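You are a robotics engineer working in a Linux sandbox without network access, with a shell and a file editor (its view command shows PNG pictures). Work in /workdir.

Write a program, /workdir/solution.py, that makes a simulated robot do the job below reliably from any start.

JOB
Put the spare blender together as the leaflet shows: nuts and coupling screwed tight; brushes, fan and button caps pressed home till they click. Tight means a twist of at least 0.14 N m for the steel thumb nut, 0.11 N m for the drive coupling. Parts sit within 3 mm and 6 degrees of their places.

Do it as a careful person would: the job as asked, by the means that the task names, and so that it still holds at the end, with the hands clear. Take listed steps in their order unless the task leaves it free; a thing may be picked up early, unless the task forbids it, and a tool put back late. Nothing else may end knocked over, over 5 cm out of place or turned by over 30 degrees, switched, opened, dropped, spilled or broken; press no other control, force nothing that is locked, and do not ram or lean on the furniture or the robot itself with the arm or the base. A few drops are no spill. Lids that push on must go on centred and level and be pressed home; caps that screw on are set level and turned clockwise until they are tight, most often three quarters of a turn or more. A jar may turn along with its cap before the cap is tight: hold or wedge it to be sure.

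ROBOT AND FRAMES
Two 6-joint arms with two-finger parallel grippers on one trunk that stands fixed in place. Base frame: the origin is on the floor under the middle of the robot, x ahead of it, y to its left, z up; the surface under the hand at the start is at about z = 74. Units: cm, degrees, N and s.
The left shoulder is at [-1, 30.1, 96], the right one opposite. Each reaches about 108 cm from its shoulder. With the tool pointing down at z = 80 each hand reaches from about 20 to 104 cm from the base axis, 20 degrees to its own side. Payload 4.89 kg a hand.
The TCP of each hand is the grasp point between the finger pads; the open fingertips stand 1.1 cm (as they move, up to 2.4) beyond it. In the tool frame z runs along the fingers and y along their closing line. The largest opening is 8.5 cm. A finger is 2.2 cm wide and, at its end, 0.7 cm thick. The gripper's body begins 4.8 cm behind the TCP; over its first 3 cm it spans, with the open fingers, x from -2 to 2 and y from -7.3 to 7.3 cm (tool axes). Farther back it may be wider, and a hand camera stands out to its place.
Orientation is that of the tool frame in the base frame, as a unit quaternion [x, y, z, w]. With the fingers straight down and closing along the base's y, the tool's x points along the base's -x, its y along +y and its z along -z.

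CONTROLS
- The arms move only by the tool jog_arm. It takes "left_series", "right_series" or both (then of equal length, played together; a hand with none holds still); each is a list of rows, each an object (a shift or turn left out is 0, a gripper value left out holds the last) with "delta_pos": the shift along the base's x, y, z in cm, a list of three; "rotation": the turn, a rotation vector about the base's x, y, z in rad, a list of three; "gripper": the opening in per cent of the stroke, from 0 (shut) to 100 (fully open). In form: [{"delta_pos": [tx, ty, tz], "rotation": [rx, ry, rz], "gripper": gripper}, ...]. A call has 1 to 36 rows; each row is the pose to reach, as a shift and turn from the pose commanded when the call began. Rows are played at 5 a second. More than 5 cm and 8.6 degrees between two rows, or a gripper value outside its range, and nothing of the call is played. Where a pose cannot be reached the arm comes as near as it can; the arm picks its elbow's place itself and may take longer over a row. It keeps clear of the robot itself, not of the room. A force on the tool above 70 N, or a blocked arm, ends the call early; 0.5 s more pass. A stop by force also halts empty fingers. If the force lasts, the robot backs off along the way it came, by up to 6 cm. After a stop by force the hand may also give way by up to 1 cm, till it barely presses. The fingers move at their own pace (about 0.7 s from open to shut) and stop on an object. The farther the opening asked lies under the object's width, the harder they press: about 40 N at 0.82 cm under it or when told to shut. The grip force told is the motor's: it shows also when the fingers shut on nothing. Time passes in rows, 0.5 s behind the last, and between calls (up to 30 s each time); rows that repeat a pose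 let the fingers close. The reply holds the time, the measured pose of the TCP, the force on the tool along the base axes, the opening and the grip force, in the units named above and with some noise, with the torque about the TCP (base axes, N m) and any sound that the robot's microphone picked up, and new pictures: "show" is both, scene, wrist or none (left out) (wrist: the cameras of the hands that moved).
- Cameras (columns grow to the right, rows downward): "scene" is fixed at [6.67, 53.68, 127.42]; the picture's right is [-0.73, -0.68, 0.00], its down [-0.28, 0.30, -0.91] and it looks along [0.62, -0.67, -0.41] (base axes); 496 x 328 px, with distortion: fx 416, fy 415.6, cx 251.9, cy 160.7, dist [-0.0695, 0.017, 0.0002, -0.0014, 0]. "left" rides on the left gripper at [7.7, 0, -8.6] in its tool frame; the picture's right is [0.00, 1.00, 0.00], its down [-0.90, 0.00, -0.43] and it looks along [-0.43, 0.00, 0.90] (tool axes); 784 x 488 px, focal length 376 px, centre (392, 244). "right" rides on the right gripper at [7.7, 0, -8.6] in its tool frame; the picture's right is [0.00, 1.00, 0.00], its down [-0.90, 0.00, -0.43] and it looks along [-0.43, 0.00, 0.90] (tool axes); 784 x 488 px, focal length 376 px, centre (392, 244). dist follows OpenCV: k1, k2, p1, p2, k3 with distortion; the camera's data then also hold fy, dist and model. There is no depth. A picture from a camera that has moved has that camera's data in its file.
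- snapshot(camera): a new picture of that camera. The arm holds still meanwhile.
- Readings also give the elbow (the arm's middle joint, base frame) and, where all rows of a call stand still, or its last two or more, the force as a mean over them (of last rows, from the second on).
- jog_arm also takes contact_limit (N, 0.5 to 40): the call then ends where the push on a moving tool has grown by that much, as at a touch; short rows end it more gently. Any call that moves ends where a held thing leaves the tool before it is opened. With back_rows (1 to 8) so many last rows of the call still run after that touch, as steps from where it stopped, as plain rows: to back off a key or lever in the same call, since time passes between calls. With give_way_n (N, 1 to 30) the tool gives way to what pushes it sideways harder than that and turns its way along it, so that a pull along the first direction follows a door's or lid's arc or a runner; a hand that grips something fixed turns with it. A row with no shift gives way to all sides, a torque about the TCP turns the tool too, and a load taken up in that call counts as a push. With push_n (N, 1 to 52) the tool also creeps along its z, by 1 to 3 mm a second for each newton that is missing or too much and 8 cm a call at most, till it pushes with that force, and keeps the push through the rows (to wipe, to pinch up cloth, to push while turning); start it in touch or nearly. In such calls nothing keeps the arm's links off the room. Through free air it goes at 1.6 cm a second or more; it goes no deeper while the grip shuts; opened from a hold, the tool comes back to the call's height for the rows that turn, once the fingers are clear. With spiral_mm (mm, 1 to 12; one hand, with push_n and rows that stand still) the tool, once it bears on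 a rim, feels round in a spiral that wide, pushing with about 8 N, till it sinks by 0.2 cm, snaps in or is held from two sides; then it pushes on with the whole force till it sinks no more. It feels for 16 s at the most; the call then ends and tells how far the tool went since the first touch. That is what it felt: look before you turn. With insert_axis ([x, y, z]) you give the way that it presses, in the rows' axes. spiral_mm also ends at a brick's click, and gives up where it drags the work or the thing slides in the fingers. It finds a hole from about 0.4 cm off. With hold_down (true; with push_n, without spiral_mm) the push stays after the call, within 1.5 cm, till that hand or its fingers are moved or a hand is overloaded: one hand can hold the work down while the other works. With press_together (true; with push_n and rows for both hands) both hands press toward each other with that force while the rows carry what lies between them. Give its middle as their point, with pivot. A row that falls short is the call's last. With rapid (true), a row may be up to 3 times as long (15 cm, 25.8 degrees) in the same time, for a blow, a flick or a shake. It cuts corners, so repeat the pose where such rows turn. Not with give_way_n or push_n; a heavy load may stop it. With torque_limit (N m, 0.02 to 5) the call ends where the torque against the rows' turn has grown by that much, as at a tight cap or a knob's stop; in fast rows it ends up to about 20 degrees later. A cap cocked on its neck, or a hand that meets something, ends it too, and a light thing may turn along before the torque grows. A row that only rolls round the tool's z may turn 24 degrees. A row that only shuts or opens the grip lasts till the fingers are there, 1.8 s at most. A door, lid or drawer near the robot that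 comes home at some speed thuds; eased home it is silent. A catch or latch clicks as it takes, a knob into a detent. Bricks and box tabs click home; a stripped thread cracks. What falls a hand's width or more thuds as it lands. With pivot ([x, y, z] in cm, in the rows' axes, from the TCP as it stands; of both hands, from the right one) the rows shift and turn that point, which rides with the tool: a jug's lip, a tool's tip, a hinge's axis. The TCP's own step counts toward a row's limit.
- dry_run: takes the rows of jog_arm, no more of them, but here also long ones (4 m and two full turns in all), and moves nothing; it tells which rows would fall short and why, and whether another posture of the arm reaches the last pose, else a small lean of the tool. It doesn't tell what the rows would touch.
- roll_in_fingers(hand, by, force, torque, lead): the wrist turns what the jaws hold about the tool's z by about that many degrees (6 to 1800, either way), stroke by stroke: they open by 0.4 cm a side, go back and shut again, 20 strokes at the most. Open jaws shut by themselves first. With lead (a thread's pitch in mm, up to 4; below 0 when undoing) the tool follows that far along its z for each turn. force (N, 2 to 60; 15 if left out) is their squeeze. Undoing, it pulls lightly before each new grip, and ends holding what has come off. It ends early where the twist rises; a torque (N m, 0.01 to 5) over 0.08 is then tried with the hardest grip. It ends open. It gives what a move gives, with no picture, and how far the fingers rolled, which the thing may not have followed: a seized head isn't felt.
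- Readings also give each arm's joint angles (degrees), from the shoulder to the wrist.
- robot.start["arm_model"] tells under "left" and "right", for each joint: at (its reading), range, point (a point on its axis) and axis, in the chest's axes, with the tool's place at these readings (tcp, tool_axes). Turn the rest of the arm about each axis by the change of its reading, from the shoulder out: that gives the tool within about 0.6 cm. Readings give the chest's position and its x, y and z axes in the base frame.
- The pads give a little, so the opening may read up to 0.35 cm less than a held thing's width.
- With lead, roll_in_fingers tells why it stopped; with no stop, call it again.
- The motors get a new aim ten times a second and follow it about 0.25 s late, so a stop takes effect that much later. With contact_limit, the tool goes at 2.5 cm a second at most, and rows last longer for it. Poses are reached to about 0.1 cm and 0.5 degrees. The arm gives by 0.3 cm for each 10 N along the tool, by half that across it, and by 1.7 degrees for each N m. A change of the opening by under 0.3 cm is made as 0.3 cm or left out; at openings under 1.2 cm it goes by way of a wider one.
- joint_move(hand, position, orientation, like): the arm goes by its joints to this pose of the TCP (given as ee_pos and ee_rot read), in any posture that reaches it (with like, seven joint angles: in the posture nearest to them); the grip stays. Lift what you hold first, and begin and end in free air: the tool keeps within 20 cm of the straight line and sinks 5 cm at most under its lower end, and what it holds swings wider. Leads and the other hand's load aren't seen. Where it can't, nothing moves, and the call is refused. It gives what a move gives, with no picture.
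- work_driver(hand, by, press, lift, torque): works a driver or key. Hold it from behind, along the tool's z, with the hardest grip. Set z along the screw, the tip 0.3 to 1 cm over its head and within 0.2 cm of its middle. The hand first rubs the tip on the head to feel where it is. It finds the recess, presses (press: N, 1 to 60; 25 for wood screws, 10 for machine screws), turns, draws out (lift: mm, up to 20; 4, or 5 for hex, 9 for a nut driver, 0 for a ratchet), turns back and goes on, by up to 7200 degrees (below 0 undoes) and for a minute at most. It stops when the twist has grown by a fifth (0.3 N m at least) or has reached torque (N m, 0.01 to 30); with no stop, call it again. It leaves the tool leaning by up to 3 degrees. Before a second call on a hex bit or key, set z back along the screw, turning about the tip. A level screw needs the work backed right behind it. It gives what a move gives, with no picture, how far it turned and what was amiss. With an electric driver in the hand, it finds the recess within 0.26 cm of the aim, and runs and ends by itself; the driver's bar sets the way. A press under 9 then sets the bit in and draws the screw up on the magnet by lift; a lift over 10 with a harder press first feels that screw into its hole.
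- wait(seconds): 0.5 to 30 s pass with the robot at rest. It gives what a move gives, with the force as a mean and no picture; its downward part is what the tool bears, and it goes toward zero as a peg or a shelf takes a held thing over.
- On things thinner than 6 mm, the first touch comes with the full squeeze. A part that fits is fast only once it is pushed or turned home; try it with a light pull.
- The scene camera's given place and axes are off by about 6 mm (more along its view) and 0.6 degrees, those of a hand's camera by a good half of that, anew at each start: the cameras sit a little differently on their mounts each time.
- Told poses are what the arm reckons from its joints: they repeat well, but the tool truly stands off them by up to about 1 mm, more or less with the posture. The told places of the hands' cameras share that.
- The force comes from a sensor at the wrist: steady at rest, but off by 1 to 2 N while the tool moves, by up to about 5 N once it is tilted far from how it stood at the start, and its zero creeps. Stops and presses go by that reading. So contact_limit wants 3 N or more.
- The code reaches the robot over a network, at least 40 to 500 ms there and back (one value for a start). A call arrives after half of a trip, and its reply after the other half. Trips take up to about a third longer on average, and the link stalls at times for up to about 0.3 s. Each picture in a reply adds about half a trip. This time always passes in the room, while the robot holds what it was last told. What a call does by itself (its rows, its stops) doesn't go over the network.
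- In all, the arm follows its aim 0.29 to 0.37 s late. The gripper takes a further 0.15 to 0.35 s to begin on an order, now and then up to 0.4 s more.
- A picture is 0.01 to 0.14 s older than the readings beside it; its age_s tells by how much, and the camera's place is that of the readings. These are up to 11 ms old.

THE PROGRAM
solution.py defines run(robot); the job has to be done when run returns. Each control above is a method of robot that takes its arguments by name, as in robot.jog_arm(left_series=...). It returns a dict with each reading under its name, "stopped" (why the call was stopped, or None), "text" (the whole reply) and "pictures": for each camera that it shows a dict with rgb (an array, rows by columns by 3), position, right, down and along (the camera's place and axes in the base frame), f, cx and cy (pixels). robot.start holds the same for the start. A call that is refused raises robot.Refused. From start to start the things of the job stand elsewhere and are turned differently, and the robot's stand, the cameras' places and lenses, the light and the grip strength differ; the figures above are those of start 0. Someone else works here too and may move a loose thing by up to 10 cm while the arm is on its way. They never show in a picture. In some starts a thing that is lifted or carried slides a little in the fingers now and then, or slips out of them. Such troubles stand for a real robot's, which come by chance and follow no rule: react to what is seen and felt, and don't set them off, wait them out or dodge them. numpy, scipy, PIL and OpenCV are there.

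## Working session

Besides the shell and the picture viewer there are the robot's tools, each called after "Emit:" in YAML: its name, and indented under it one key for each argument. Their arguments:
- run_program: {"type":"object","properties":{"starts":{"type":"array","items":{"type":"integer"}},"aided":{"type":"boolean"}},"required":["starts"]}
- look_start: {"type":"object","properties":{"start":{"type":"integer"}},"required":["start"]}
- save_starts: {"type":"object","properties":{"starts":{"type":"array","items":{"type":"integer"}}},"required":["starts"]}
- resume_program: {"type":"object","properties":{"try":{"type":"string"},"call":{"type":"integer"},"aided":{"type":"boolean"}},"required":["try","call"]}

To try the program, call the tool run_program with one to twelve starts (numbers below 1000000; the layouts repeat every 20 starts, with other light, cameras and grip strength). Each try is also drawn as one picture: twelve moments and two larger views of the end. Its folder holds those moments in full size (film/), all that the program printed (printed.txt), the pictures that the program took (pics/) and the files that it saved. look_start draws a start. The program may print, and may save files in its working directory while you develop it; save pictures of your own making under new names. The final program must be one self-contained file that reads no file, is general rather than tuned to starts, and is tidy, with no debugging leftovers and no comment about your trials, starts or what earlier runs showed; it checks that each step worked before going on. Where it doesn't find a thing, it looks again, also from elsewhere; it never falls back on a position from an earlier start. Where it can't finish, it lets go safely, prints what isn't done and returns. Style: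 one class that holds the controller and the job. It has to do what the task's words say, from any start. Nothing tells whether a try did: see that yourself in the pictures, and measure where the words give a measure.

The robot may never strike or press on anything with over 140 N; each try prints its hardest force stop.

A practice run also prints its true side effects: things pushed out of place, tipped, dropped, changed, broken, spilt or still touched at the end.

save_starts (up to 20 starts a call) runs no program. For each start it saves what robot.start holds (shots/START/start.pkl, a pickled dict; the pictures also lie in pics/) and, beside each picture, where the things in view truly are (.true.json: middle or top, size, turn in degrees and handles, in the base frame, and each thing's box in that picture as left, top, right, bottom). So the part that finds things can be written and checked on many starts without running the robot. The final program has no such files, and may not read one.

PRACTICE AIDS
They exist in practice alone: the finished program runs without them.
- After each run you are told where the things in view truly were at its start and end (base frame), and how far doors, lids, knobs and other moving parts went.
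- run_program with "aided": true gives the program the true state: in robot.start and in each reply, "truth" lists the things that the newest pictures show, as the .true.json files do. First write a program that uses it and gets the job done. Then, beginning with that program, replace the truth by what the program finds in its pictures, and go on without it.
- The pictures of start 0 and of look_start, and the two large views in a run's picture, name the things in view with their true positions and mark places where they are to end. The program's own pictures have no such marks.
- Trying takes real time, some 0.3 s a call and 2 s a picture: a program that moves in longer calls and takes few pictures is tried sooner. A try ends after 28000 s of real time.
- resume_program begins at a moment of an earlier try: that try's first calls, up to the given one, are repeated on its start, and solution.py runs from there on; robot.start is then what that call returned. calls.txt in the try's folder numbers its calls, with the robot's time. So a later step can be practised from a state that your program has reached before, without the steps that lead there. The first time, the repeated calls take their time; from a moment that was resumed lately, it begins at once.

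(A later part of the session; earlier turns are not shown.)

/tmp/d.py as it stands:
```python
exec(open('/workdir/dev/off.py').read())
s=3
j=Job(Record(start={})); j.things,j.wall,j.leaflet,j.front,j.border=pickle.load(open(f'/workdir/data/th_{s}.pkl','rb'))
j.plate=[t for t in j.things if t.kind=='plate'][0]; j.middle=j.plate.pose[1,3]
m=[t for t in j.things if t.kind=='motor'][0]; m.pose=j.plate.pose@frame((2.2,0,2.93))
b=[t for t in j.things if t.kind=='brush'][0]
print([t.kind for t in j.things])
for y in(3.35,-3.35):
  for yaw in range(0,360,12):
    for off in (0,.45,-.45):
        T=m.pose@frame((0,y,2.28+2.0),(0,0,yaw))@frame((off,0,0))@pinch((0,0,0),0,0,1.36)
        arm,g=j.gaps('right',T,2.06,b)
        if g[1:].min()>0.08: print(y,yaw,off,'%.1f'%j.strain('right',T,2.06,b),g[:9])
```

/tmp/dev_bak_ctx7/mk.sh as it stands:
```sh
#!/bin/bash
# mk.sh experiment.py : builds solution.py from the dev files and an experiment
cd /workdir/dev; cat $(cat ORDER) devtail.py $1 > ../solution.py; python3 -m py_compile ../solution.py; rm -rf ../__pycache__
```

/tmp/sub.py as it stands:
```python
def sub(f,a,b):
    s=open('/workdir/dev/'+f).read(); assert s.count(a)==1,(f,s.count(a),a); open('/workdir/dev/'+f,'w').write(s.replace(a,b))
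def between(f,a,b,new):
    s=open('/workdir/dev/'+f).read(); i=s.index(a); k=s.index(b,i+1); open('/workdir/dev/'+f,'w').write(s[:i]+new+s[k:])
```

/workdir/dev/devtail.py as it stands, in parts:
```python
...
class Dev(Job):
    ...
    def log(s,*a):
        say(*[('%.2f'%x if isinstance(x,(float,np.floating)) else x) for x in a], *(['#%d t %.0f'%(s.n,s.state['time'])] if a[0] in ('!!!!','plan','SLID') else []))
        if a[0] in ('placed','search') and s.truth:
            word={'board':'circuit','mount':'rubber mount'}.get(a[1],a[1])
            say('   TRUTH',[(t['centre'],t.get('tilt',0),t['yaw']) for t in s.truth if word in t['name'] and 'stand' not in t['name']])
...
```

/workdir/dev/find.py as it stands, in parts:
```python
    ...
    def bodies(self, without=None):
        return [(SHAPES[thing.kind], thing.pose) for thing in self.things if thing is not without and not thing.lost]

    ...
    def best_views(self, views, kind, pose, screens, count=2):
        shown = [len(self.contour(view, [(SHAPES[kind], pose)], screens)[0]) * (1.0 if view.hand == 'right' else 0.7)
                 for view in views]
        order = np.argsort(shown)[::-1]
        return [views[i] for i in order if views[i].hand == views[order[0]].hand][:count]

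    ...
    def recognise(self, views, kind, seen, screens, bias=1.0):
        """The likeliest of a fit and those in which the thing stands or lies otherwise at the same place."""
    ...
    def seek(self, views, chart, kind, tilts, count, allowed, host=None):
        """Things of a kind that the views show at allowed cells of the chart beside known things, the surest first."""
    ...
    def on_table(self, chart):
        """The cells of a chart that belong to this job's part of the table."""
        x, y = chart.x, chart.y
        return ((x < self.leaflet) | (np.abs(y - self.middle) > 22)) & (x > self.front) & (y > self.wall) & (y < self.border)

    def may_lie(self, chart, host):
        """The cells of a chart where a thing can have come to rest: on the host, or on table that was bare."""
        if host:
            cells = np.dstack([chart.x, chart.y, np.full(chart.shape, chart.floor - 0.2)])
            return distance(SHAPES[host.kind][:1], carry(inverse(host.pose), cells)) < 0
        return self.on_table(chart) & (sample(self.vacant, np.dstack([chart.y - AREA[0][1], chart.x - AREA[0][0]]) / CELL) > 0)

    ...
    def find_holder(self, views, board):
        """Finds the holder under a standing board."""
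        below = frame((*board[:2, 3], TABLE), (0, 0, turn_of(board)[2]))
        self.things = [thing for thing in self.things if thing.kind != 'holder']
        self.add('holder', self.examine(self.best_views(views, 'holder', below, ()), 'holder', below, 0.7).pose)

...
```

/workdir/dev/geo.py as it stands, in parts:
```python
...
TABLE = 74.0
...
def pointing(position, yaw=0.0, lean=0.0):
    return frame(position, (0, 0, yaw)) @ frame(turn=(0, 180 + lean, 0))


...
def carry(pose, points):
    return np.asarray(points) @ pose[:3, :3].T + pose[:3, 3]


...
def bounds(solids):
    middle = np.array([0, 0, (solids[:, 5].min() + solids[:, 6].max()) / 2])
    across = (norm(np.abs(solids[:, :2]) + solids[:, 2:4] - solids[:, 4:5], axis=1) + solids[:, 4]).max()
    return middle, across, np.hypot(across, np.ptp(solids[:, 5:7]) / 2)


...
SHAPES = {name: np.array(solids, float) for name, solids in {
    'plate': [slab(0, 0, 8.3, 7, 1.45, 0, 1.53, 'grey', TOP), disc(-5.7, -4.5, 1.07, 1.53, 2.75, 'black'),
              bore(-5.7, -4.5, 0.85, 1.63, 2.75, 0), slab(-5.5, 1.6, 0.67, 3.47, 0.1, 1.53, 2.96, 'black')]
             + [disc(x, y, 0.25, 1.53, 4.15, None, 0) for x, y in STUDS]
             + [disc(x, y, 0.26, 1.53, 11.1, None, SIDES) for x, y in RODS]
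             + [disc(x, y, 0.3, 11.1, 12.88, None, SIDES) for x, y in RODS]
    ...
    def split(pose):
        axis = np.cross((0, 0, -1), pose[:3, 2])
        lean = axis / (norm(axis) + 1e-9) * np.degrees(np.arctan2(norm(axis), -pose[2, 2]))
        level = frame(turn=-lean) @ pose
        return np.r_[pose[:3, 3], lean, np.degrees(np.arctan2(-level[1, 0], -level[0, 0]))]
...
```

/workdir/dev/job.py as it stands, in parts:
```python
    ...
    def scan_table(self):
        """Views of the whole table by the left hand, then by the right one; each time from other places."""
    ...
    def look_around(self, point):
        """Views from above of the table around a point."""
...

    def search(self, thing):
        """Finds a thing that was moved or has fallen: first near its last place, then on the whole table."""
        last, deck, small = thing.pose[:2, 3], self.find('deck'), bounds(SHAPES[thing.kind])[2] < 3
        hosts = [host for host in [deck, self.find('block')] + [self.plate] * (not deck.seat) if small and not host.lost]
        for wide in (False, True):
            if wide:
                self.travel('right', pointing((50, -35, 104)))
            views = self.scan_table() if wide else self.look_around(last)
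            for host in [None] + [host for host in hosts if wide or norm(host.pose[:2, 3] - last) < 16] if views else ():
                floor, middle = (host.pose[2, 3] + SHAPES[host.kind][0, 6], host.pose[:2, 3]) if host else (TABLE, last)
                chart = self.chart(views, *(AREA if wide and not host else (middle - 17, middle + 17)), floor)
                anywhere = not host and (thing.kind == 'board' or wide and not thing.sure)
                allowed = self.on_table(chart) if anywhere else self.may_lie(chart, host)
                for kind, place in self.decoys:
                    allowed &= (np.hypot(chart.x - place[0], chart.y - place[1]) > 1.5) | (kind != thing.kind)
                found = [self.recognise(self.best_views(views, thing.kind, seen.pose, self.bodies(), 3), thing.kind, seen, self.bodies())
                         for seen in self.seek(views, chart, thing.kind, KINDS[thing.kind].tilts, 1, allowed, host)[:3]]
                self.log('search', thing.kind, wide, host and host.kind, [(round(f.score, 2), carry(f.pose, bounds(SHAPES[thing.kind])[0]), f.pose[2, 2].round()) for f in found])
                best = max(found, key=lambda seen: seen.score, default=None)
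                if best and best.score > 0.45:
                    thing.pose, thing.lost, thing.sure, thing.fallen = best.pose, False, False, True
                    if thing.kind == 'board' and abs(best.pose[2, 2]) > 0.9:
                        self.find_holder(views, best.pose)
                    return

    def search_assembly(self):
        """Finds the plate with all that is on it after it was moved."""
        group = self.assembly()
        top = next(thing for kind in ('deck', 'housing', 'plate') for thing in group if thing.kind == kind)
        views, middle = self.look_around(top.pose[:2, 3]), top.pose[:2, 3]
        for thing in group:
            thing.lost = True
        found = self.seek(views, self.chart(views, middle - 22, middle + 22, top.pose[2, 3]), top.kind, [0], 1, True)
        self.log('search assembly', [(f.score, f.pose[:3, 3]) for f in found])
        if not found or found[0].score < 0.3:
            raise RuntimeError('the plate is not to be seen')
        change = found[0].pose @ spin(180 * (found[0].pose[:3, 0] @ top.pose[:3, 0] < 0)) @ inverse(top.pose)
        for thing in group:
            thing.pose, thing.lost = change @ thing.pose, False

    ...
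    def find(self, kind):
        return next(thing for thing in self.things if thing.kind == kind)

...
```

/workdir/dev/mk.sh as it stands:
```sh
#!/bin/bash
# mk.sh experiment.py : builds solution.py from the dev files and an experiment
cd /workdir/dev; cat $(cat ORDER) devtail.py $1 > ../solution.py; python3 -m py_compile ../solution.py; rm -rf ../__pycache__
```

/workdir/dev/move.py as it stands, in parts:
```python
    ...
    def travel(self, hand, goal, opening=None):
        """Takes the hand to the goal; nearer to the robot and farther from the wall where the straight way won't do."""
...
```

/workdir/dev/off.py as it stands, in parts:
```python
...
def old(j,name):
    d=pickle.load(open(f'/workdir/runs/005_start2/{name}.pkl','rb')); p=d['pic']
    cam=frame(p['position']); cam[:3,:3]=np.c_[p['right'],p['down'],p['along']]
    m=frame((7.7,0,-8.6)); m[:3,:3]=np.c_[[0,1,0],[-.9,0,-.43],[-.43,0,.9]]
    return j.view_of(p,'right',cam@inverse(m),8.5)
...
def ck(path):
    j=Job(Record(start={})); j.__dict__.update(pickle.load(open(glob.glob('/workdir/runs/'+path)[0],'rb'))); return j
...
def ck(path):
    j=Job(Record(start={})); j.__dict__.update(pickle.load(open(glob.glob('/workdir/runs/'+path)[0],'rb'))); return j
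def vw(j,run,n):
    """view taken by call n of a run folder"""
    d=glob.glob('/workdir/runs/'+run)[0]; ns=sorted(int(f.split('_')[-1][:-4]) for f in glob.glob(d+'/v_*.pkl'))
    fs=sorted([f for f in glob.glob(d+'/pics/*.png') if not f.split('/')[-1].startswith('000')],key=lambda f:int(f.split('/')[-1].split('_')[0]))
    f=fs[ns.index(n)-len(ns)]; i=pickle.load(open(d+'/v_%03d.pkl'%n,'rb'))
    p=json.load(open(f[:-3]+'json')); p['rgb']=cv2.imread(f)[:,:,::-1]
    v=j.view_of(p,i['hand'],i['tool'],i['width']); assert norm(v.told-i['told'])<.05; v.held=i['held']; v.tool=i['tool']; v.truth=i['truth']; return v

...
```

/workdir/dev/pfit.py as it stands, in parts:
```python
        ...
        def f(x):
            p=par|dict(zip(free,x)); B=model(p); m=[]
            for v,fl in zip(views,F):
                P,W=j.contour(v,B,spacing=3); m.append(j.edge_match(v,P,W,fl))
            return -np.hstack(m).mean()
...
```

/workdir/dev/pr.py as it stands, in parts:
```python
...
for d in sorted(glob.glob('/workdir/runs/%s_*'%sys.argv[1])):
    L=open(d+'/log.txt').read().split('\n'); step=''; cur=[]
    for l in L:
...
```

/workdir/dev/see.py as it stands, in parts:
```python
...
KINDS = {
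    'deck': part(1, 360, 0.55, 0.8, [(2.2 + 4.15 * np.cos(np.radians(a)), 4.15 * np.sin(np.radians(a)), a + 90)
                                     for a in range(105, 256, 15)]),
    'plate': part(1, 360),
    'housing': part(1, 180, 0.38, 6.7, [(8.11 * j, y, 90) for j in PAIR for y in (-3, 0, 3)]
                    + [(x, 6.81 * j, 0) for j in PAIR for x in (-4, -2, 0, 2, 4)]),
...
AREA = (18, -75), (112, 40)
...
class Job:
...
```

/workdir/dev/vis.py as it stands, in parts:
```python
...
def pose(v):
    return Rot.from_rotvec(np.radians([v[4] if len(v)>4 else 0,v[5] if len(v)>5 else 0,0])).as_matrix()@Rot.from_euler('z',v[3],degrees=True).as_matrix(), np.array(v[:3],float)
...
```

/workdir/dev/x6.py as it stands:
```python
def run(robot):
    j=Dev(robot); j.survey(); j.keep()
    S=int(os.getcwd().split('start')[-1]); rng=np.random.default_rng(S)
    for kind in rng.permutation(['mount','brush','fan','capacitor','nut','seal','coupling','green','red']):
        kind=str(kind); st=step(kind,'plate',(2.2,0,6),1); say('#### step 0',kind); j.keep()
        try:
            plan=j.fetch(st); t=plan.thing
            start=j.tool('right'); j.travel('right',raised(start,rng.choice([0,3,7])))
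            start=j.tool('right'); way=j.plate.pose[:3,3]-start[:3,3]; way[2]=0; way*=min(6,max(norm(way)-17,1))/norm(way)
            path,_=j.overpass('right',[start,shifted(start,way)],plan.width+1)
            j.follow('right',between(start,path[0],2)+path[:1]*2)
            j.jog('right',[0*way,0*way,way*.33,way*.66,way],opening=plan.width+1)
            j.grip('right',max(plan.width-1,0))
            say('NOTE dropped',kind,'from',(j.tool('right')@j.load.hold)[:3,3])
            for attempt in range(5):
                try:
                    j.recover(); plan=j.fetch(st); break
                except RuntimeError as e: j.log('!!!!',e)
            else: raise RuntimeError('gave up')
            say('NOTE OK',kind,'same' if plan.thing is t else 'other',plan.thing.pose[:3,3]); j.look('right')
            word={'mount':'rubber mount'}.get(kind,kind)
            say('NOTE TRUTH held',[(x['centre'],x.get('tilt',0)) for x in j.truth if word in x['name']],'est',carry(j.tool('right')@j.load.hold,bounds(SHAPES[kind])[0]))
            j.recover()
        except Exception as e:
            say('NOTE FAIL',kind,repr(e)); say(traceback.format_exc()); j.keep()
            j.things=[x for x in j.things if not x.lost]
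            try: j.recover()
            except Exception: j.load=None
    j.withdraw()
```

View /workdir/view/a.png

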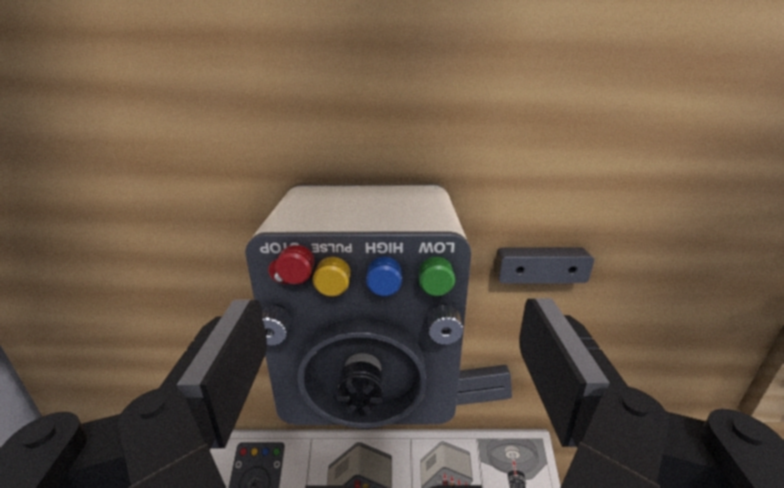

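```bash
cd /workdir; cat > /tmp/c3.py <<'EOF'
exec(open('/workdir/dev/off.py').read())
Job.log=lambda s,*a: print(*a) if a[0]=='search' else None
Job.show=lambda *a: None
import re
for run in ('023_start53','023_start54','023_start55','023_start57'):
    d='/workdir/runs/'+run; L=open(d+'/log.txt').read()
    c=int(re.search(r'== checkpoint (\d+)[^\n]*\n#### step 16',L).group(1))
    ns=sorted(int(f.split('_')[-1][:-4]) for f in glob.glob(d+'/v_*.pkl'))
    for kind in ('red','yellow','blue','green'):
        j=ck(run+'/ck_%d.pkl'%c); vs=[vw(j,run,n) for n in [n for n in ns if n<=c][-4:]]
        j.look_around=lambda p: vs; j.travel=lambda *a:None; j.scan_table=lambda: []
        t=j.find(kind); t.lost=True; t.pose=j.find('deck').pose.copy(); j.search(t)
EOF
python3 /tmp/c3.py | grep deck | cut -c1-220
```

```text
search green False deck [(np.float64(0.43), array([ 62.94, -12.63,  85.79]), np.float64(-1.0)), (np.float64(0.53), array([ 62.93, -12.53,  85.76]), np.float64(-1.0)), (np.float64(0.41), array([ 62.98, -13.08,  86.32]), n
search yellow False deck [(np.float64(0.43), array([ 53.21, -23.82,  85.87]), np.float64(1.0)), (np.float64(0.42), array([ 53.2 , -23.82,  85.87]), np.float64(1.0)), (np.float64(0.44), array([ 53.15, -23.79,  85.94]), np
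search blue False deck [(np.float64(0.44), array([ 53.45, -20.46,  85.69]), np.float64(1.0)), (np.float64(0.38), array([ 53.61, -20.5 ,  86.32]), np.float64(0.0)), (np.float64(0.42), array([ 53.32, -20.32,  85.85]), np.f
search green False deck [(np.float64(0.34), array([ 53.13, -17.63,  86.27]), np.float64(0.0)), (np.float64(0.33), array([ 53.16, -17.16,  85.9 ]), np.float64(1.0)), (np.float64(0.37), array([ 53.27, -17.38,  85.87]), np.
search red False deck [(np.float64(0.33), array([ 58.58, -22.15,  86.21]), np.float64(-0.0)), (np.float64(0.34), array([ 58.45, -21.91,  85.72]), np.float64(-1.0)), (np.float64(0.32), array([ 58.63, -21.63,  86.38]), np.
search yellow False deck [(np.float64(0.35), array([ 58.16, -18.7 ,  85.95]), np.float64(1.0)), (np.float64(0.36), array([ 58.16, -18.69,  85.96]), np.float64(1.0)), (np.float64(0.36), array([ 58.16, -18.69,  85.96]), np
search green False deck [(np.float64(0.46), array([ 58.15, -12.27,  85.77]), np.float64(-1.0)), (np.float64(0.45), array([ 58.15, -12.26,  85.79]), np.float64(-1.0)), (np.float64(0.44), array([ 58.21, -12.11,  86.  ]), n
search yellow False deck [(np.float64(0.32), array([ 68.81, -18.13,  85.91]), np.float64(1.0)), (np.float64(0.27), array([ 68.83, -18.1 ,  85.9 ]), np.float64(-1.0)), (np.float64(0.38), array([ 68.24, -18.52,  86.32]), n
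search blue False deck [(np.float64(0.33), array([ 68.56, -15.39,  86.41]), np.float64(-0.0)), (np.float64(0.41), array([ 68.45, -15.42,  85.95]), np.float64(1.0)), (np.float64(0.42), array([ 68.45, -15.46,  85.68]), np.
search green False deck [(np.float64(0.32), array([ 68.2 , -12.37,  85.88]), np.float64(-1.0)), (np.float64(0.33), array([ 68.58, -12.35,  86.5 ]), np.float64(0.0)), (np.float64(0.32), array([ 68.45, -12.06,  86.3 ]), np
```

```bash
cd /workdir; grep -h "^search" runs/02[0-3]_*/log.txt | grep -v "\[\]$" | python3 -c "
import sys,re,collections
d=collections.defaultdict(list)
for l in sys.stdin:
    w=l.split(); s=[float(x) for x in re.findall(r'\((?:np.float64\()?([0-9.]+)\)?, array',l)]
    if s: d[w[1],w[2],w[3]].append(max(s))
for k,v in sorted(d.items()): print(k,sorted(v))"
```

```text
('blue', 'True', 'None') [0.17]
('board', 'False', 'None') [0.2, 0.2, 0.21, 0.25, 0.26, 0.28, 0.28, 0.28, 0.29, 0.29, 0.29, 0.3, 0.31]
('board', 'True', 'None') [0.12, 0.13, 0.14, 0.18, 0.18, 0.21, 0.22, 0.23, 0.26, 0.26, 0.29, 0.49, 0.54]
('brush', 'False', 'None') [0.61, 0.71]
('capacitor', 'False', 'None') [0.64, 0.67, 0.71, 0.75, 0.75]
('capacitor', 'False', 'plate') [0.61]
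('coupling', 'False', 'None') [0.73, 0.8]
('fan', 'False', 'None') [0.69, 0.7, 0.72]
('green', 'False', 'None') [0.71, 0.72, 0.78, 0.81, 0.82, 0.84]
('motor', 'False', '[(np.float64(0.53),') [0.53]
('mount', 'False', 'None') [0.76, 0.76, 0.77, 0.79, 0.95]
('nut', 'False', 'None') [0.66, 0.71, 0.91, 0.93]
('red', 'False', 'None') [0.75, 0.77, 0.78]
('seal', 'False', 'None') [0.66, 0.69, 0.69, 0.7, 0.7, 0.79, 0.82, 0.83, 0.84, 0.85]
```

```bash
cd /workdir; cat > /tmp/e9.py <<'EOF'
exec(open('/tmp/sub.py').read())
between('job.py',"    def search(self, thing):","    def search_assembly(",'''    def search_on(self, views, thing, host, wide):
        """Likely poses of a lost thing on the host, or on the table if there is no host."""
        kind, screens = thing.kind, self.bodies()
        floor, middle = (host.pose[2, 3] + SHAPES[host.kind][0, 6], host.pose[:2, 3]) if host else (TABLE, thing.pose[:2, 3])
        chart = self.chart(views, *(AREA if wide and not host else (middle - 17, middle + 17)), floor)
        anywhere = not host and (kind == 'board' or wide and not thing.sure)
        allowed = self.on_table(chart) if anywhere else self.may_lie(chart, host)
        for taken_for, place in self.decoys:
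            allowed &= (np.hypot(chart.x - place[0], chart.y - place[1]) > 1.5) | (taken_for != kind)
        found = [self.recognise(self.best_views(views, kind, seen.pose, screens, 3), kind, seen, screens)
                 for seen in self.seek(views, chart, kind, KINDS[kind].tilts, 1, allowed, host)[:3]]
        self.log('search', kind, wide, host and host.kind, [(round(float(f.score), 2), carry(f.pose, bounds(SHAPES[kind])[0]), int(f.pose[2, 2].round())) for f in found])
        return found

    def search(self, thing):
        """Finds a thing that was moved or has fallen: first near its last place, then on the whole table."""
        deck, small, found = self.find('deck'), bounds(SHAPES[thing.kind])[2] < 3, []
        hosts = [host for host in [deck, self.find('block')] + [self.plate] * (not deck.seat) if small and not host.lost]
        for wide, enough in ((False, 0.58), (True, 0.45)):
            if wide:
                self.travel('right', pointing((50, -35, 104)))
            views = self.scan_table() if wide else self.look_around(thing.pose[:2, 3])
            for host in [None] + hosts if views else ():
                if wide or not host or norm(host.pose[:2, 3] - thing.pose[:2, 3]) < 18:
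                    found += self.search_on(views, thing, host, wide)
            best = max(found, key=lambda seen: seen.score, default=None)
            if best and best.score > enough:
                thing.pose, thing.lost, thing.sure, thing.fallen = best.pose, False, False, True
                if thing.kind == 'board' and abs(best.pose[2, 2]) > 0.9:
                    self.find_holder(views, best.pose)
                return

''')
EOF
python3 /tmp/e9.py; cat /tmp/sv.py | head -20; (python3 /tmp/sv.py 0 1 2 3 4 5 6 7 8 9 > /tmp/sv_a.txt 2>&1 &  python3 /tmp/sv.py 10 11 12 13 14 15 16 17 18 19 > /tmp/sv_b.txt 2>&1; wait); cat /tmp/sv_a.txt /tmp/sv_b.txt | cut -c1-220
```

```text
exec(open('/workdir/dev/off.py').read())
import sys
Job.log=lambda s,*a: None
out=[]
def note(s,kind,found): out.append((kind,[round(float(f.score),2) for f in found[:KINDS[kind].count+1]]))
Job.note=note
for s in map(int,sys.argv[1:]):
    t0=time.time(); j,vs,truth=load(s); out.clear()
    ch=j.chart(vs,*AREA)
    bare,table=j.table_on(ch); j.things=[]
    sc=[]
    for kind in ('deck','plate'):
        f=j.seek(vs,ch,kind,[0],1,table); sc.append([round(float(x.score),2) for x in f[:2]]); j.plate=j.add(kind,f[0].pose)
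    j.find_bounds(ch,bare); j.find_parts(vs,ch)
    err=[]
    for t in truth:
        k=NAMES.get(t['name'])
        if k:
            d=min((norm(carry(x.pose,bounds(SHAPES[k])[0])[:2]-t['centre'][:2]) for x in j.things if x.kind==k),default=99)
            if d>.6: err.append((k,round(d,1)))
0 23 deck/plate [[0.73, 0.36], [0.6, 0.17]] err [('board', np.float64(0.6)), ('brush', np.float64(0.7)), ('nut', np.float64(0.8))] low (0.37, 'brush') margin (0.1, 'brush') 14s
1 23 deck/plate [[0.75, 0.34], [0.62, 0.2]] err [('board', np.float64(0.8))] low (0.43, 'brush') margin (0.15, 'brush') 14s
2 23 deck/plate [[0.73, 0.34], [0.56, 0.14]] err [('mount', np.float64(0.7)), ('mount', np.float64(0.7)), ('mount', np.float64(0.8)), ('mount', np.float64(0.7)), ('capacitor', np.float64(0.7)), ('housing', np.float64(0.6
3 23 deck/plate [[0.76, 0.33], [0.59, 0.19]] err [('board', np.float64(0.8))] low (0.47, 'brush') margin (0.16, 'brush') 14s
4 23 deck/plate [[0.74, 0.3], [0.53, 0.18]] err [] low (0.43, 'brush') margin (0.12, 'brush') 14s
5 23 deck/plate [[0.69, 0.3], [0.5, 0.2]] err [('board', np.float64(1.0)), ('deck', np.float64(0.7)), ('nut', np.float64(0.9)), ('nut', np.float64(0.9))] low (0.41, 'brush') margin (0.08, 'brush') 13s
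6 23 deck/plate [[0.78, 0.32], [0.57, 0.18]] err [] low (0.48, 'brush') margin (0.18, 'nut') 13s
7 23 deck/plate [[0.77, 0.33], [0.59, 0.21]] err [('board', np.float64(0.6))] low (0.41, 'brush') margin (0.12, 'brush') 12s
8 23 deck/plate [[0.77, 0.32], [0.59, 0.17]] err [('board', np.float64(0.7))] low (0.47, 'brush') margin (0.13, 'brush') 12s
9 23 deck/plate [[0.73, 0.34], [0.58, 0.2]] err [('mount', np.float64(0.7)), ('mount', np.float64(0.7)), ('mount', np.float64(0.8)), ('mount', np.float64(0.8)), ('motor', np.float64(0.6)), ('board', np.float64(1.3)), ('c
10 23 deck/plate [[0.76, 0.33], [0.6, 0.23]] err [('board', np.float64(0.8))] low (0.47, 'brush') margin (0.17, 'brush') 15s
11 23 deck/plate [[0.75, 0.3], [0.53, 0.21]] err [('mount', np.float64(0.7)), ('mount', np.float64(0.6)), ('mount', np.float64(0.7)), ('mount', np.float64(0.8)), ('board', np.float64(1.1)), ('housing', np.float64(0.7)), 
12 23 deck/plate [[0.77, 0.32], [0.59, 0.19]] err [] low (0.47, 'brush') margin (0.15, 'brush') 13s
13 23 deck/plate [[0.7, 0.42], [0.55, 0.2]] err [('mount', np.float64(0.7)), ('mount', np.float64(0.6)), ('capacitor', np.float64(0.8)), ('brush', np.float64(0.7)), ('nut', np.float64(0.8)), ('coupling', np.float64(0.6))
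14 23 deck/plate [[0.74, 0.28], [0.5, 0.12]] err [('board', np.float64(0.8))] low (0.44, 'brush') margin (0.13, 'brush') 14s
15 23 deck/plate [[0.75, 0.32], [0.58, 0.21]] err [('board', np.float64(0.7))] low (0.45, 'brush') margin (0.14, 'brush') 13s
16 23 deck/plate [[0.66, 0.31], [0.53, 0.18]] err [('mount', np.float64(0.8)), ('mount', np.float64(0.8)), ('mount', np.float64(0.8)), ('seal', np.float64(1.0)), ('brush', np.float64(0.6)), ('brush', np.float64(0.7)), ('
17 23 deck/plate [[0.69, 0.34], [0.58, 0.24]] err [] low (0.36, 'brush') margin (0.07, 'brush') 12s
18 23 deck/plate [[0.77, 0.32], [0.58, 0.19]] err [('board', np.float64(0.9))] low (0.49, 'brush') margin (0.24, 'block') 12s
19 23 deck/plate [[0.74, 0.32], [0.56, 0.2]] err [('board', np.float64(0.7))] low (0.46, 'brush') margin (0.21, 'block') 12s
```

```bash
cd /workdir; sed -i "s/for kind in rng.permutation(\[.*\]):/for kind in ['board','red','board','coupling','blue','board']:/; s/st=step(kind,'plate',(2.2,0,6),1);/st=STEPS[9] if kind=='board' else step(kind,'plate',(2.2,0,6),1);/; s/word={'mount':'rubber mount'}/word={'mount':'rubber mount','board':'circuit'}/; s/way=j.plate.pose\[:3,3\]-start\[:3,3\]; way\[2\]=0; way\*=min(6,max(norm(way)-17,1))\/norm(way)/way=j.plate.pose[:3,3]-start[:3,3]; way[2]=0; way*=min(6,max(norm(way)-17,1))\/norm(way); way=way if kind!='board' else carry(spin(rng.uniform(-70,70)),way)/" dev/x6.py; dev/mk.sh x6.py
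```

```text
(no output)
```

Emit:
run_program:
  starts: [41,42,43,44,45,46,47,48]
  aided: true

```text
start 41: the program ran to its end; ended at 263 s after 125 calls; force stops 0; side effects: none; picture: runs/028_start41/film.png
truly, at the start (base frame, cm): rubber mount middle [48.2, -1.4, 74.7], turned 164.0 degrees; rubber mount middle [78.5, -14.4, 74.7], turned 56.0 degrees; rubber mount middle [54.5, 2.9, 74.7], turned -176.0 degrees; rubber mount middle [68.1, 16.7, 74.7], turned 54.0 degrees; blender motor middle [47.1, -22.5, 79.2], turned -53.0 degrees; circuit board middle [77.9, -7.0, 77.0], turned -63.0 degrees; capacitor middle [62.3, -7.2, 75.6], turned -107.0 degrees; blender housing middle [86.8, 10.3, 78.6], turned -70.0 degrees; blender deck middle [75.6, -38.1, 75.1], turned -89.0 degrees; shaft seal middle [50.4, -10.6, 74.4], turned 63.0 degrees; carbon brush middle [47.6, 2.8, 74.7], turned -83.0 degrees; carbon brush middle [61.9, -33.1, 74.7], turned 34.0 degrees; cooling fan middle [81.0, -23.8, 74.7], turned -110.0 degrees; steel thumb nut middle [55.0, -51.9, 75.0], turned 111.0 degrees; steel thumb nut middle [67.8, -27.5, 75.0], turned 176.0 degrees; drive coupling middle [50.0, -52.8, 75.0], turned 159.0 degrees
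truly, at the end (base frame, cm): rubber mount middle [48.2, -1.4, 74.7], turned 164.0 degrees; rubber mount middle [78.5, -14.4, 74.7], turned 56.0 degrees; rubber mount middle [54.5, 2.9, 74.7], turned -176.0 degrees; rubber mount middle [68.1, 16.7, 74.7], turned 54.0 degrees; blender motor middle [47.1, -22.5, 79.2], turned -53.0 degrees; circuit board middle [75.7, -9.2, 74.6], turned -74.0 degrees; capacitor middle [62.3, -7.2, 75.6], turned -107.0 degrees; blender housing middle [86.8, 10.3, 78.6], turned -70.0 degrees; blender deck middle [75.6, -38.1, 75.1], turned -89.0 degrees; shaft seal middle [50.4, -10.6, 74.4], turned 63.0 degrees; carbon brush middle [47.6, 2.8, 74.7], turned -83.0 degrees; carbon brush middle [61.9, -33.1, 74.7], turned 34.0 degrees; cooling fan middle [81.0, -23.8, 74.7], turned -110.0 degrees; steel thumb nut middle [55.0, -51.9, 75.0], turned 111.0 degrees; steel thumb nut middle [67.8, -27.5, 75.0], turned 176.0 degrees; drive coupling middle [54.2, -39.9, 75.5], turned -176.0 degrees

start 42: the program ran to its end; ended at 568 s after 323 calls; force stops 0; side effects: bl card is still touched; picture: runs/028_start42/film.png
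truly, at the start (base frame, cm): rubber mount middle [51.6, 9.9, 74.7], turned -118.0 degrees; rubber mount middle [50.0, -3.9, 74.7], turned 8.0 degrees; rubber mount middle [55.6, 12.0, 74.7], turned 82.0 degrees; rubber mount middle [77.1, -3.1, 74.7], turned -4.0 degrees; blender motor middle [53.8, -32.2, 79.1], turned 91.0 degrees; circuit board middle [73.4, -9.8, 77.0], turned -78.0 degrees; capacitor middle [67.2, -6.2, 75.6], turned 162.0 degrees; blender housing middle [71.2, 8.6, 78.6], turned 178.0 degrees; blender deck middle [73.3, -44.3, 75.1], turned 75.0 degrees; shaft seal middle [41.8, -1.5, 74.4], turned 65.0 degrees; carbon brush middle [50.8, 1.6, 74.7], turned 69.0 degrees; carbon brush middle [51.1, 15.6, 74.7], turned -107.0 degrees; cooling fan middle [76.0, -23.8, 74.7], turned -8.0 degrees; steel thumb nut middle [61.6, -31.9, 75.0], turned -147.0 degrees; steel thumb nut middle [44.7, -42.5, 75.0], turned -94.0 degrees; drive coupling middle [43.7, -21.5, 75.0], turned -64.0 degrees
truly, at the end (base frame, cm): rubber mount middle [51.6, 9.9, 74.7], turned -118.0 degrees; rubber mount middle [50.0, -3.9, 74.7], turned 8.0 degrees; rubber mount middle [55.6, 12.0, 74.7], turned 82.0 degrees; rubber mount middle [77.1, -3.1, 74.7], turned -4.0 degrees; blender motor middle [53.8, -32.2, 79.1], turned 91.0 degrees; circuit board middle [42.0, -32.5, 104.9], turned -180.0 degrees; capacitor middle [67.2, -6.2, 75.6], turned 162.0 degrees; blender housing middle [71.2, 8.6, 78.6], turned 178.0 degrees; blender deck middle [73.3, -44.3, 75.1], turned 75.0 degrees; shaft seal middle [41.8, -1.5, 74.4], turned 65.0 degrees; carbon brush middle [50.8, 1.6, 74.7], turned 69.0 degrees; carbon brush middle [51.1, 15.6, 74.7], turned -107.0 degrees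; cooling fan middle [76.0, -23.8, 74.7], turned -8.0 degrees; steel thumb nut middle [61.6, -31.9, 75.0], turned -147.0 degrees; steel thumb nut middle [44.7, -42.5, 75.0], turned -94.0 degrees; drive coupling middle [41.1, -17.1, 75.0], turned -91.0 degrees

start 43: the program ran to its end; ended at 561 s after 294 calls; force stops 0; side effects: none; picture: runs/028_start43/film.png
truly, at the start (base frame, cm): rubber mount middle [48.6, -17.6, 74.7], turned 161.0 degrees; rubber mount middle [72.6, -6.0, 74.7], turned -129.0 degrees; rubber mount middle [43.0, 7.6, 74.7], turned 161.0 degrees; rubber mount middle [69.7, -28.4, 74.7], turned 112.0 degrees; blender motor middle [80.6, -28.6, 79.2], turned -104.0 degrees; circuit board middle [77.2, -7.0, 77.0], turned -97.0 degrees; capacitor middle [49.5, 13.5, 75.6], turned 134.0 degrees; blender housing middle [75.5, 14.8, 78.6], turned -87.0 degrees; blender deck middle [78.8, -47.3, 75.1], turned -96.0 degrees; shaft seal middle [62.4, 10.9, 74.4], turned 72.0 degrees; carbon brush middle [75.6, 0.9, 74.7], turned 53.0 degrees; carbon brush middle [61.1, 6.0, 74.7], turned 96.0 degrees; cooling fan middle [79.8, -16.9, 74.7], turned -132.0 degrees; steel thumb nut middle [59.8, -34.9, 75.0], turned 37.0 degrees; steel thumb nut middle [57.9, -41.8, 75.0], turned 157.0 degrees; drive coupling middle [50.3, -36.1, 75.0], turned -105.0 degrees
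truly, at the end (base frame, cm): rubber mount middle [48.6, -17.6, 74.7], turned 161.0 degrees; rubber mount middle [72.6, -6.0, 74.7], turned -129.0 degrees; rubber mount middle [43.0, 7.6, 74.7], turned 161.0 degrees; rubber mount middle [69.7, -28.4, 74.7], turned 112.0 degrees; blender motor middle [80.6, -28.6, 79.2], turned -104.0 degrees; circuit board middle [75.6, -6.8, 77.4], turned -96.0 degrees; capacitor middle [49.5, 13.5, 75.6], turned 134.0 degrees; blender housing middle [75.5, 14.8, 78.6], turned -87.0 degrees; blender deck middle [78.8, -47.3, 75.1], turned -96.0 degrees; shaft seal middle [62.4, 10.9, 74.4], turned 72.0 degrees; carbon brush middle [75.6, 0.9, 74.7], turned 53.0 degrees; carbon brush middle [61.1, 6.0, 74.7], turned 96.0 degrees; cooling fan middle [79.8, -16.9, 74.7], turned -132.0 degrees; steel thumb nut middle [59.8, -34.9, 75.0], turned 37.0 degrees; steel thumb nut middle [57.9, -41.8, 75.0], turned 157.0 degrees; drive coupling middle [49.9, -28.0, 75.0], turned -95.0 degrees

start 44: the program ran to its end; ended at 640 s after 343 calls; force stops 0; side effects: none; picture: runs/028_start44/film.png
truly, at the start (base frame, cm): rubber mount middle [60.6, 1.8, 74.7], turned 82.0 degrees; rubber mount middle [57.4, 13.8, 74.7], turned -38.0 degrees; rubber mount middle [59.5, 10.0, 74.7], turned -124.0 degrees; rubber mount middle [37.6, -7.3, 74.7], turned 100.0 degrees; blender motor middle [75.0, -35.8, 79.1], turned -164.0 degrees; circuit board middle [74.8, -17.3, 77.0], turned -96.0 degrees; capacitor middle [63.9, -4.5, 75.6], turned 137.0 degrees; blender housing middle [72.5, 7.0, 78.6], turned -90.0 degrees; blender deck middle [76.9, -51.7, 75.1], turned -89.0 degrees; shaft seal middle [55.3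, 7.1, 74.4], turned 8.0 degrees; carbon brush middle [46.9, -21.0, 74.7], turned -135.0 degrees; carbon brush middle [61.0, -34.2, 74.7], turned 171.0 degrees; cooling fan middle [44.8, -12.2, 74.7], turned -61.0 degrees; steel thumb nut middle [52.6, -38.6, 75.0], turned 93.0 degrees; steel thumb nut middle [41.1, -29.0, 75.0], turned -82.0 degrees; drive coupling middle [66.3, -37.4, 75.0], turned 177.0 degrees
truly, at the end (base frame, cm): rubber mount middle [60.6, 1.8, 74.7], turned 82.0 degrees; rubber mount middle [57.4, 13.8, 74.7], turned -38.0 degrees; rubber mount middle [59.5, 10.0, 74.7], turned -124.0 degrees; rubber mount middle [37.6, -7.3, 74.7], turned 100.0 degrees; blender motor middle [75.0, -35.8, 79.1], turned -164.0 degrees; circuit board middle [70.9, -18.1, 74.7], turned -76.0 degrees; capacitor middle [63.9, -4.5, 75.6], turned 137.0 degrees; blender housing middle [72.5, 7.0, 78.6], turned -90.0 degrees; blender deck middle [76.9, -51.7, 75.1], turned -89.0 degrees; shaft seal middle [55.3, 7.1, 74.4], turned 8.0 degrees; carbon brush middle [46.9, -21.0, 74.7], turned -135.0 degrees; carbon brush middle [61.0, -34.2, 74.7], turned 171.0 degrees; cooling fan middle [44.8, -12.2, 74.7], turned -61.0 degrees; steel thumb nut middle [52.6, -38.6, 75.0], turned 93.0 degrees; steel thumb nut middle [41.1, -29.0, 75.0], turned -82.0 degrees; drive coupling middle [37.9, -20.7, 75.0], turned 151.0 degrees

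start 45: the program ran to its end; ended at 739 s after 356 calls; force stops 0; side effects: bl card is still touched; picture: runs/028_start45/film.png
truly, at the start (base frame, cm): rubber mount middle [44.3, 1.9, 74.7], turned 134.0 degrees; rubber mount middle [47.9, -11.8, 74.7], turned -134.0 degrees; rubber mount middle [44.2, -16.5, 74.7], turned 91.0 degrees; rubber mount middle [43.9, 9.8, 74.7], turned 38.0 degrees; blender motor middle [74.1, -37.0, 79.2], turned -48.0 degrees; circuit board middle [74.6, -22.6, 77.0], turned -117.0 degrees; capacitor middle [54.2, 12.6, 75.6], turned -25.0 degrees; blender housing middle [77.7, 8.9, 78.6], turned -105.0 degrees; blender deck middle [71.9, -52.1, 75.1], turned -92.0 degrees; shaft seal middle [51.6, -1.1, 74.4], turned -40.0 degrees; carbon brush middle [56.1, -34.9, 74.7], turned -86.0 degrees; carbon brush middle [57.0, 5.3, 74.7], turned -10.0 degrees; cooling fan middle [64.9, -8.8, 74.7], turned -88.0 degrees; steel thumb nut middle [53.8, -57.7, 75.0], turned 105.0 degrees; steel thumb nut middle [47.6, -34.7, 75.0], turned -80.0 degrees; drive coupling middle [63.6, -32.9, 75.0], turned -75.0 degrees
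truly, at the end (base frame, cm): rubber mount middle [44.3, 1.9, 74.7], turned 134.0 degrees; rubber mount middle [47.9, -11.8, 74.7], turned -134.0 degrees; rubber mount middle [44.2, -16.5, 74.7], turned 91.0 degrees; rubber mount middle [43.9, 9.8, 74.7], turned 38.0 degrees; blender motor middle [74.1, -37.0, 79.2], turned -48.0 degrees; circuit board middle [42.0, -37.0, 104.8], turned 180.0 degrees; capacitor middle [54.2, 12.6, 75.6], turned -25.0 degrees; blender housing middle [77.7, 8.9, 78.6], turned -105.0 degrees; blender deck middle [71.9, -52.1, 75.1], turned -92.0 degrees; shaft seal middle [51.6, -1.1, 74.4], turned -40.0 degrees; carbon brush middle [56.1, -34.9, 74.7], turned -86.0 degrees; carbon brush middle [57.0, 5.3, 74.7], turned -10.0 degrees; cooling fan middle [64.9, -8.8, 74.7], turned -88.0 degrees; steel thumb nut middle [53.8, -57.7, 75.0], turned 105.0 degrees; steel thumb nut middle [47.6, -34.7, 75.0], turned -80.0 degrees; drive coupling middle [63.9, -33.0, 75.5], turned -75.0 degrees

start 46: the program ran to its end; ended at 571 s after 296 calls; force stops 0; side effects: none; picture: runs/028_start46/film.png
truly, at the start (base frame, cm): rubber mount middle [64.4, 4.9, 74.7], turned 100.0 degrees; rubber mount middle [37.0, 3.0, 74.7], turned 119.0 degrees; rubber mount middle [41.6, -18.9, 74.7], turned 73.0 degrees; rubber mount middle [65.1, 1.2, 74.7], turned 23.0 degrees; blender motor middle [69.9, -36.5, 79.2], turned -65.0 degrees; circuit board middle [74.7, -11.6, 77.0], turned -86.0 degrees; capacitor middle [56.0, 6.2, 75.6], turned -39.0 degrees; blender housing middle [81.6, 10.2, 78.6], turned 107.0 degrees; blender deck middle [71.6, -51.6, 75.1], turned -89.0 degrees; shaft seal middle [59.0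, 13.5, 74.4], turned -73.0 degrees; carbon brush middle [52.0, -9.7, 74.7], turned 63.0 degrees; carbon brush middle [68.4, -8.9, 74.7], turned 114.0 degrees; cooling fan middle [76.5, -21.2, 74.7], turned -92.0 degrees; steel thumb nut middle [63.5, -5.9, 75.0], turned -18.0 degrees; steel thumb nut middle [73.2, -27.8, 75.0], turned -46.0 degrees; drive coupling middle [57.5, -53.3, 75.0], turned -140.0 degrees
truly, at the end (base frame, cm): rubber mount middle [64.4, 4.9, 74.7], turned 100.0 degrees; rubber mount middle [37.0, 3.0, 74.7], turned 119.0 degrees; rubber mount middle [41.6, -18.9, 74.7], turned 73.0 degrees; rubber mount middle [65.1, 1.2, 74.7], turned 23.0 degrees; blender motor middle [69.9, -36.5, 79.2], turned -65.0 degrees; circuit board middle [72.2, -14.6, 74.6], turned -92.0 degrees; capacitor middle [56.0, 6.2, 75.6], turned -39.0 degrees; blender housing middle [81.6, 10.2, 78.6], turned 107.0 degrees; blender deck middle [71.6, -51.6, 75.1], turned -89.0 degrees; shaft seal middle [59.0, 13.5, 74.4], turned -73.0 degrees; carbon brush middle [52.0, -9.7, 74.7], turned 63.0 degrees; carbon brush middle [61.5, -9.9, 74.7], turned 7.0 degrees; cooling fan middle [76.5, -21.2, 74.7], turned -92.0 degrees; steel thumb nut middle [63.5, -5.9, 75.0], turned -18.0 degrees; steel thumb nut middle [73.2, -27.8, 75.0], turned -46.0 degrees; drive coupling middle [54.9, -42.5, 75.0], turned -100.0 degrees

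start 47: the program ran to its end; ended at 928 s after 557 calls; force stops 0; side effects: bl card is still touched; picture: runs/028_start47/film.png
truly, at the start (base frame, cm): rubber mount middle [70.9, 5.1, 74.7], turned 152.0 degrees; rubber mount middle [58.7, 23.9, 74.7], turned -178.0 degrees; rubber mount middle [44.4, 7.4, 74.7], turned -26.0 degrees; rubber mount middle [69.9, -1.2, 74.7], turned 58.0 degrees; blender motor middle [79.5, -22.2, 79.1], turned -161.0 degrees; circuit board middle [80.3, -5.0, 77.0], turned -78.0 degrees; capacitor middle [62.9, 11.3, 75.6], turned 30.0 degrees; blender housing middle [76.1, 15.0, 78.6], turned -91.0 degrees; blender deck middle [76.9, -48.7, 75.1], turned -89.0 degrees; shaft seal middle [51.7, -6.8, 74.4], turned -152.0 degrees; carbon brush middle [58.4, 2.5, 74.7], turned 25.0 degrees; carbon brush middle [74.5, -6.6, 74.7], turned 52.0 degrees; cooling fan middle [47.9, -22.8, 74.7], turned 159.0 degrees; steel thumb nut middle [48.3, -32.7, 75.0], turned 60.0 degrees; steel thumb nut middle [59.0, -39.4, 75.0], turned 12.0 degrees; drive coupling middle [58.0, -53.3, 75.0], turned 49.0 degrees
truly, at the end (base frame, cm): rubber mount middle [70.9, 5.1, 74.7], turned 152.0 degrees; rubber mount middle [58.7, 23.9, 74.7], turned -178.0 degrees; rubber mount middle [44.4, 7.4, 74.7], turned -26.0 degrees; rubber mount middle [69.6, -1.0, 74.7], turned 57.0 degrees; blender motor middle [79.5, -22.2, 79.1], turned -161.0 degrees; circuit board middle [42.0, -33.1, 104.7], turned -180.0 degrees; capacitor middle [62.9, 11.3, 75.6], turned 30.0 degrees; blender housing middle [76.1, 15.0, 78.6], turned -91.0 degrees; blender deck middle [76.9, -48.7, 75.1], turned -89.0 degrees; shaft seal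 middle [51.7, -6.8, 74.4], turned -152.0 degrees; carbon brush middle [58.4, 2.5, 74.7], turned 25.0 degrees; carbon brush middle [71.1, -0.7, 74.7], turned -10.0 degrees; cooling fan middle [47.9, -22.8, 74.7], turned 159.0 degrees; steel thumb nut middle [48.3, -32.7, 75.0], turned 60.0 degrees; steel thumb nut middle [59.0, -39.4, 75.0], turned 12.0 degrees; drive coupling middle [37.9, -26.6, 75.0], turned -128.0 degrees

start 48: the program ran to its end; ended at 527 s after 257 calls; force stops 0; side effects: none; picture: runs/028_start48/film.png
truly, at the start (base frame, cm): rubber mount middle [57.3, -13.1, 74.7], turned -143.0 degrees; rubber mount middle [82.4, -17.6, 74.7], turned 33.0 degrees; rubber mount middle [52.5, -6.7, 74.7], turned 133.0 degrees; rubber mount middle [80.3, -28.5, 74.7], turned 120.0 degrees; blender motor middle [66.6, -37.8, 79.1], turned -23.0 degrees; circuit board middle [84.2, -10.0, 77.0], turned -98.0 degrees; capacitor middle [78.1, -3.0, 75.6], turned -108.0 degrees; blender housing middle [84.8, 9.4, 78.6], turned 113.0 degrees; blender deck middle [82.5, -51.0, 75.1], turned -90.0 degrees; shaft seal middle [66.1, 13.4, 74.4], turned 70.0 degrees; carbon brush middle [57.3, -29.7, 74.7], turned 165.0 degrees; carbon brush middle [63.7, -11.8, 74.7], turned -122.0 degrees; cooling fan middle [86.7, -26.0, 74.7], turned -16.0 degrees; steel thumb nut middle [68.6, -56.2, 75.0], turned -6.0 degrees; steel thumb nut middle [58.7, -47.4, 75.0], turned -113.0 degrees; drive coupling middle [49.9, -21.4, 75.0], turned 72.0 degrees
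truly, at the end (base frame, cm): rubber mount middle [57.3, -13.1, 74.7], turned -143.0 degrees; rubber mount middle [82.4, -17.6, 74.7], turned 33.0 degrees; rubber mount middle [52.5, -6.7, 74.7], turned 133.0 degrees; rubber mount middle [80.3, -28.5, 74.7], turned 120.0 degrees; blender motor middle [66.6, -37.8, 79.1], turned -23.0 degrees; circuit board middle [80.6, -7.2, 74.5], turned -116.0 degrees; capacitor middle [78.1, -3.0, 75.6], turned -108.0 degrees; blender housing middle [84.8, 9.4, 78.6], turned 113.0 degrees; blender deck middle [82.5, -51.0, 75.1], turned -90.0 degrees; shaft seal middle [66.1, 13.4, 74.4], turned 70.0 degrees; carbon brush middle [57.3, -29.7, 74.7], turned 165.0 degrees; carbon brush middle [63.7, -11.8, 74.7], turned -122.0 degrees; cooling fan middle [86.7, -26.0, 74.7], turned -16.0 degrees; steel thumb nut middle [68.6, -56.2, 75.0], turned -6.0 degrees; steel thumb nut middle [58.7, -47.4, 75.0], turned -113.0 degrees; drive coupling middle [47.2, -23.2, 75.0], turned -123.0 degrees
```

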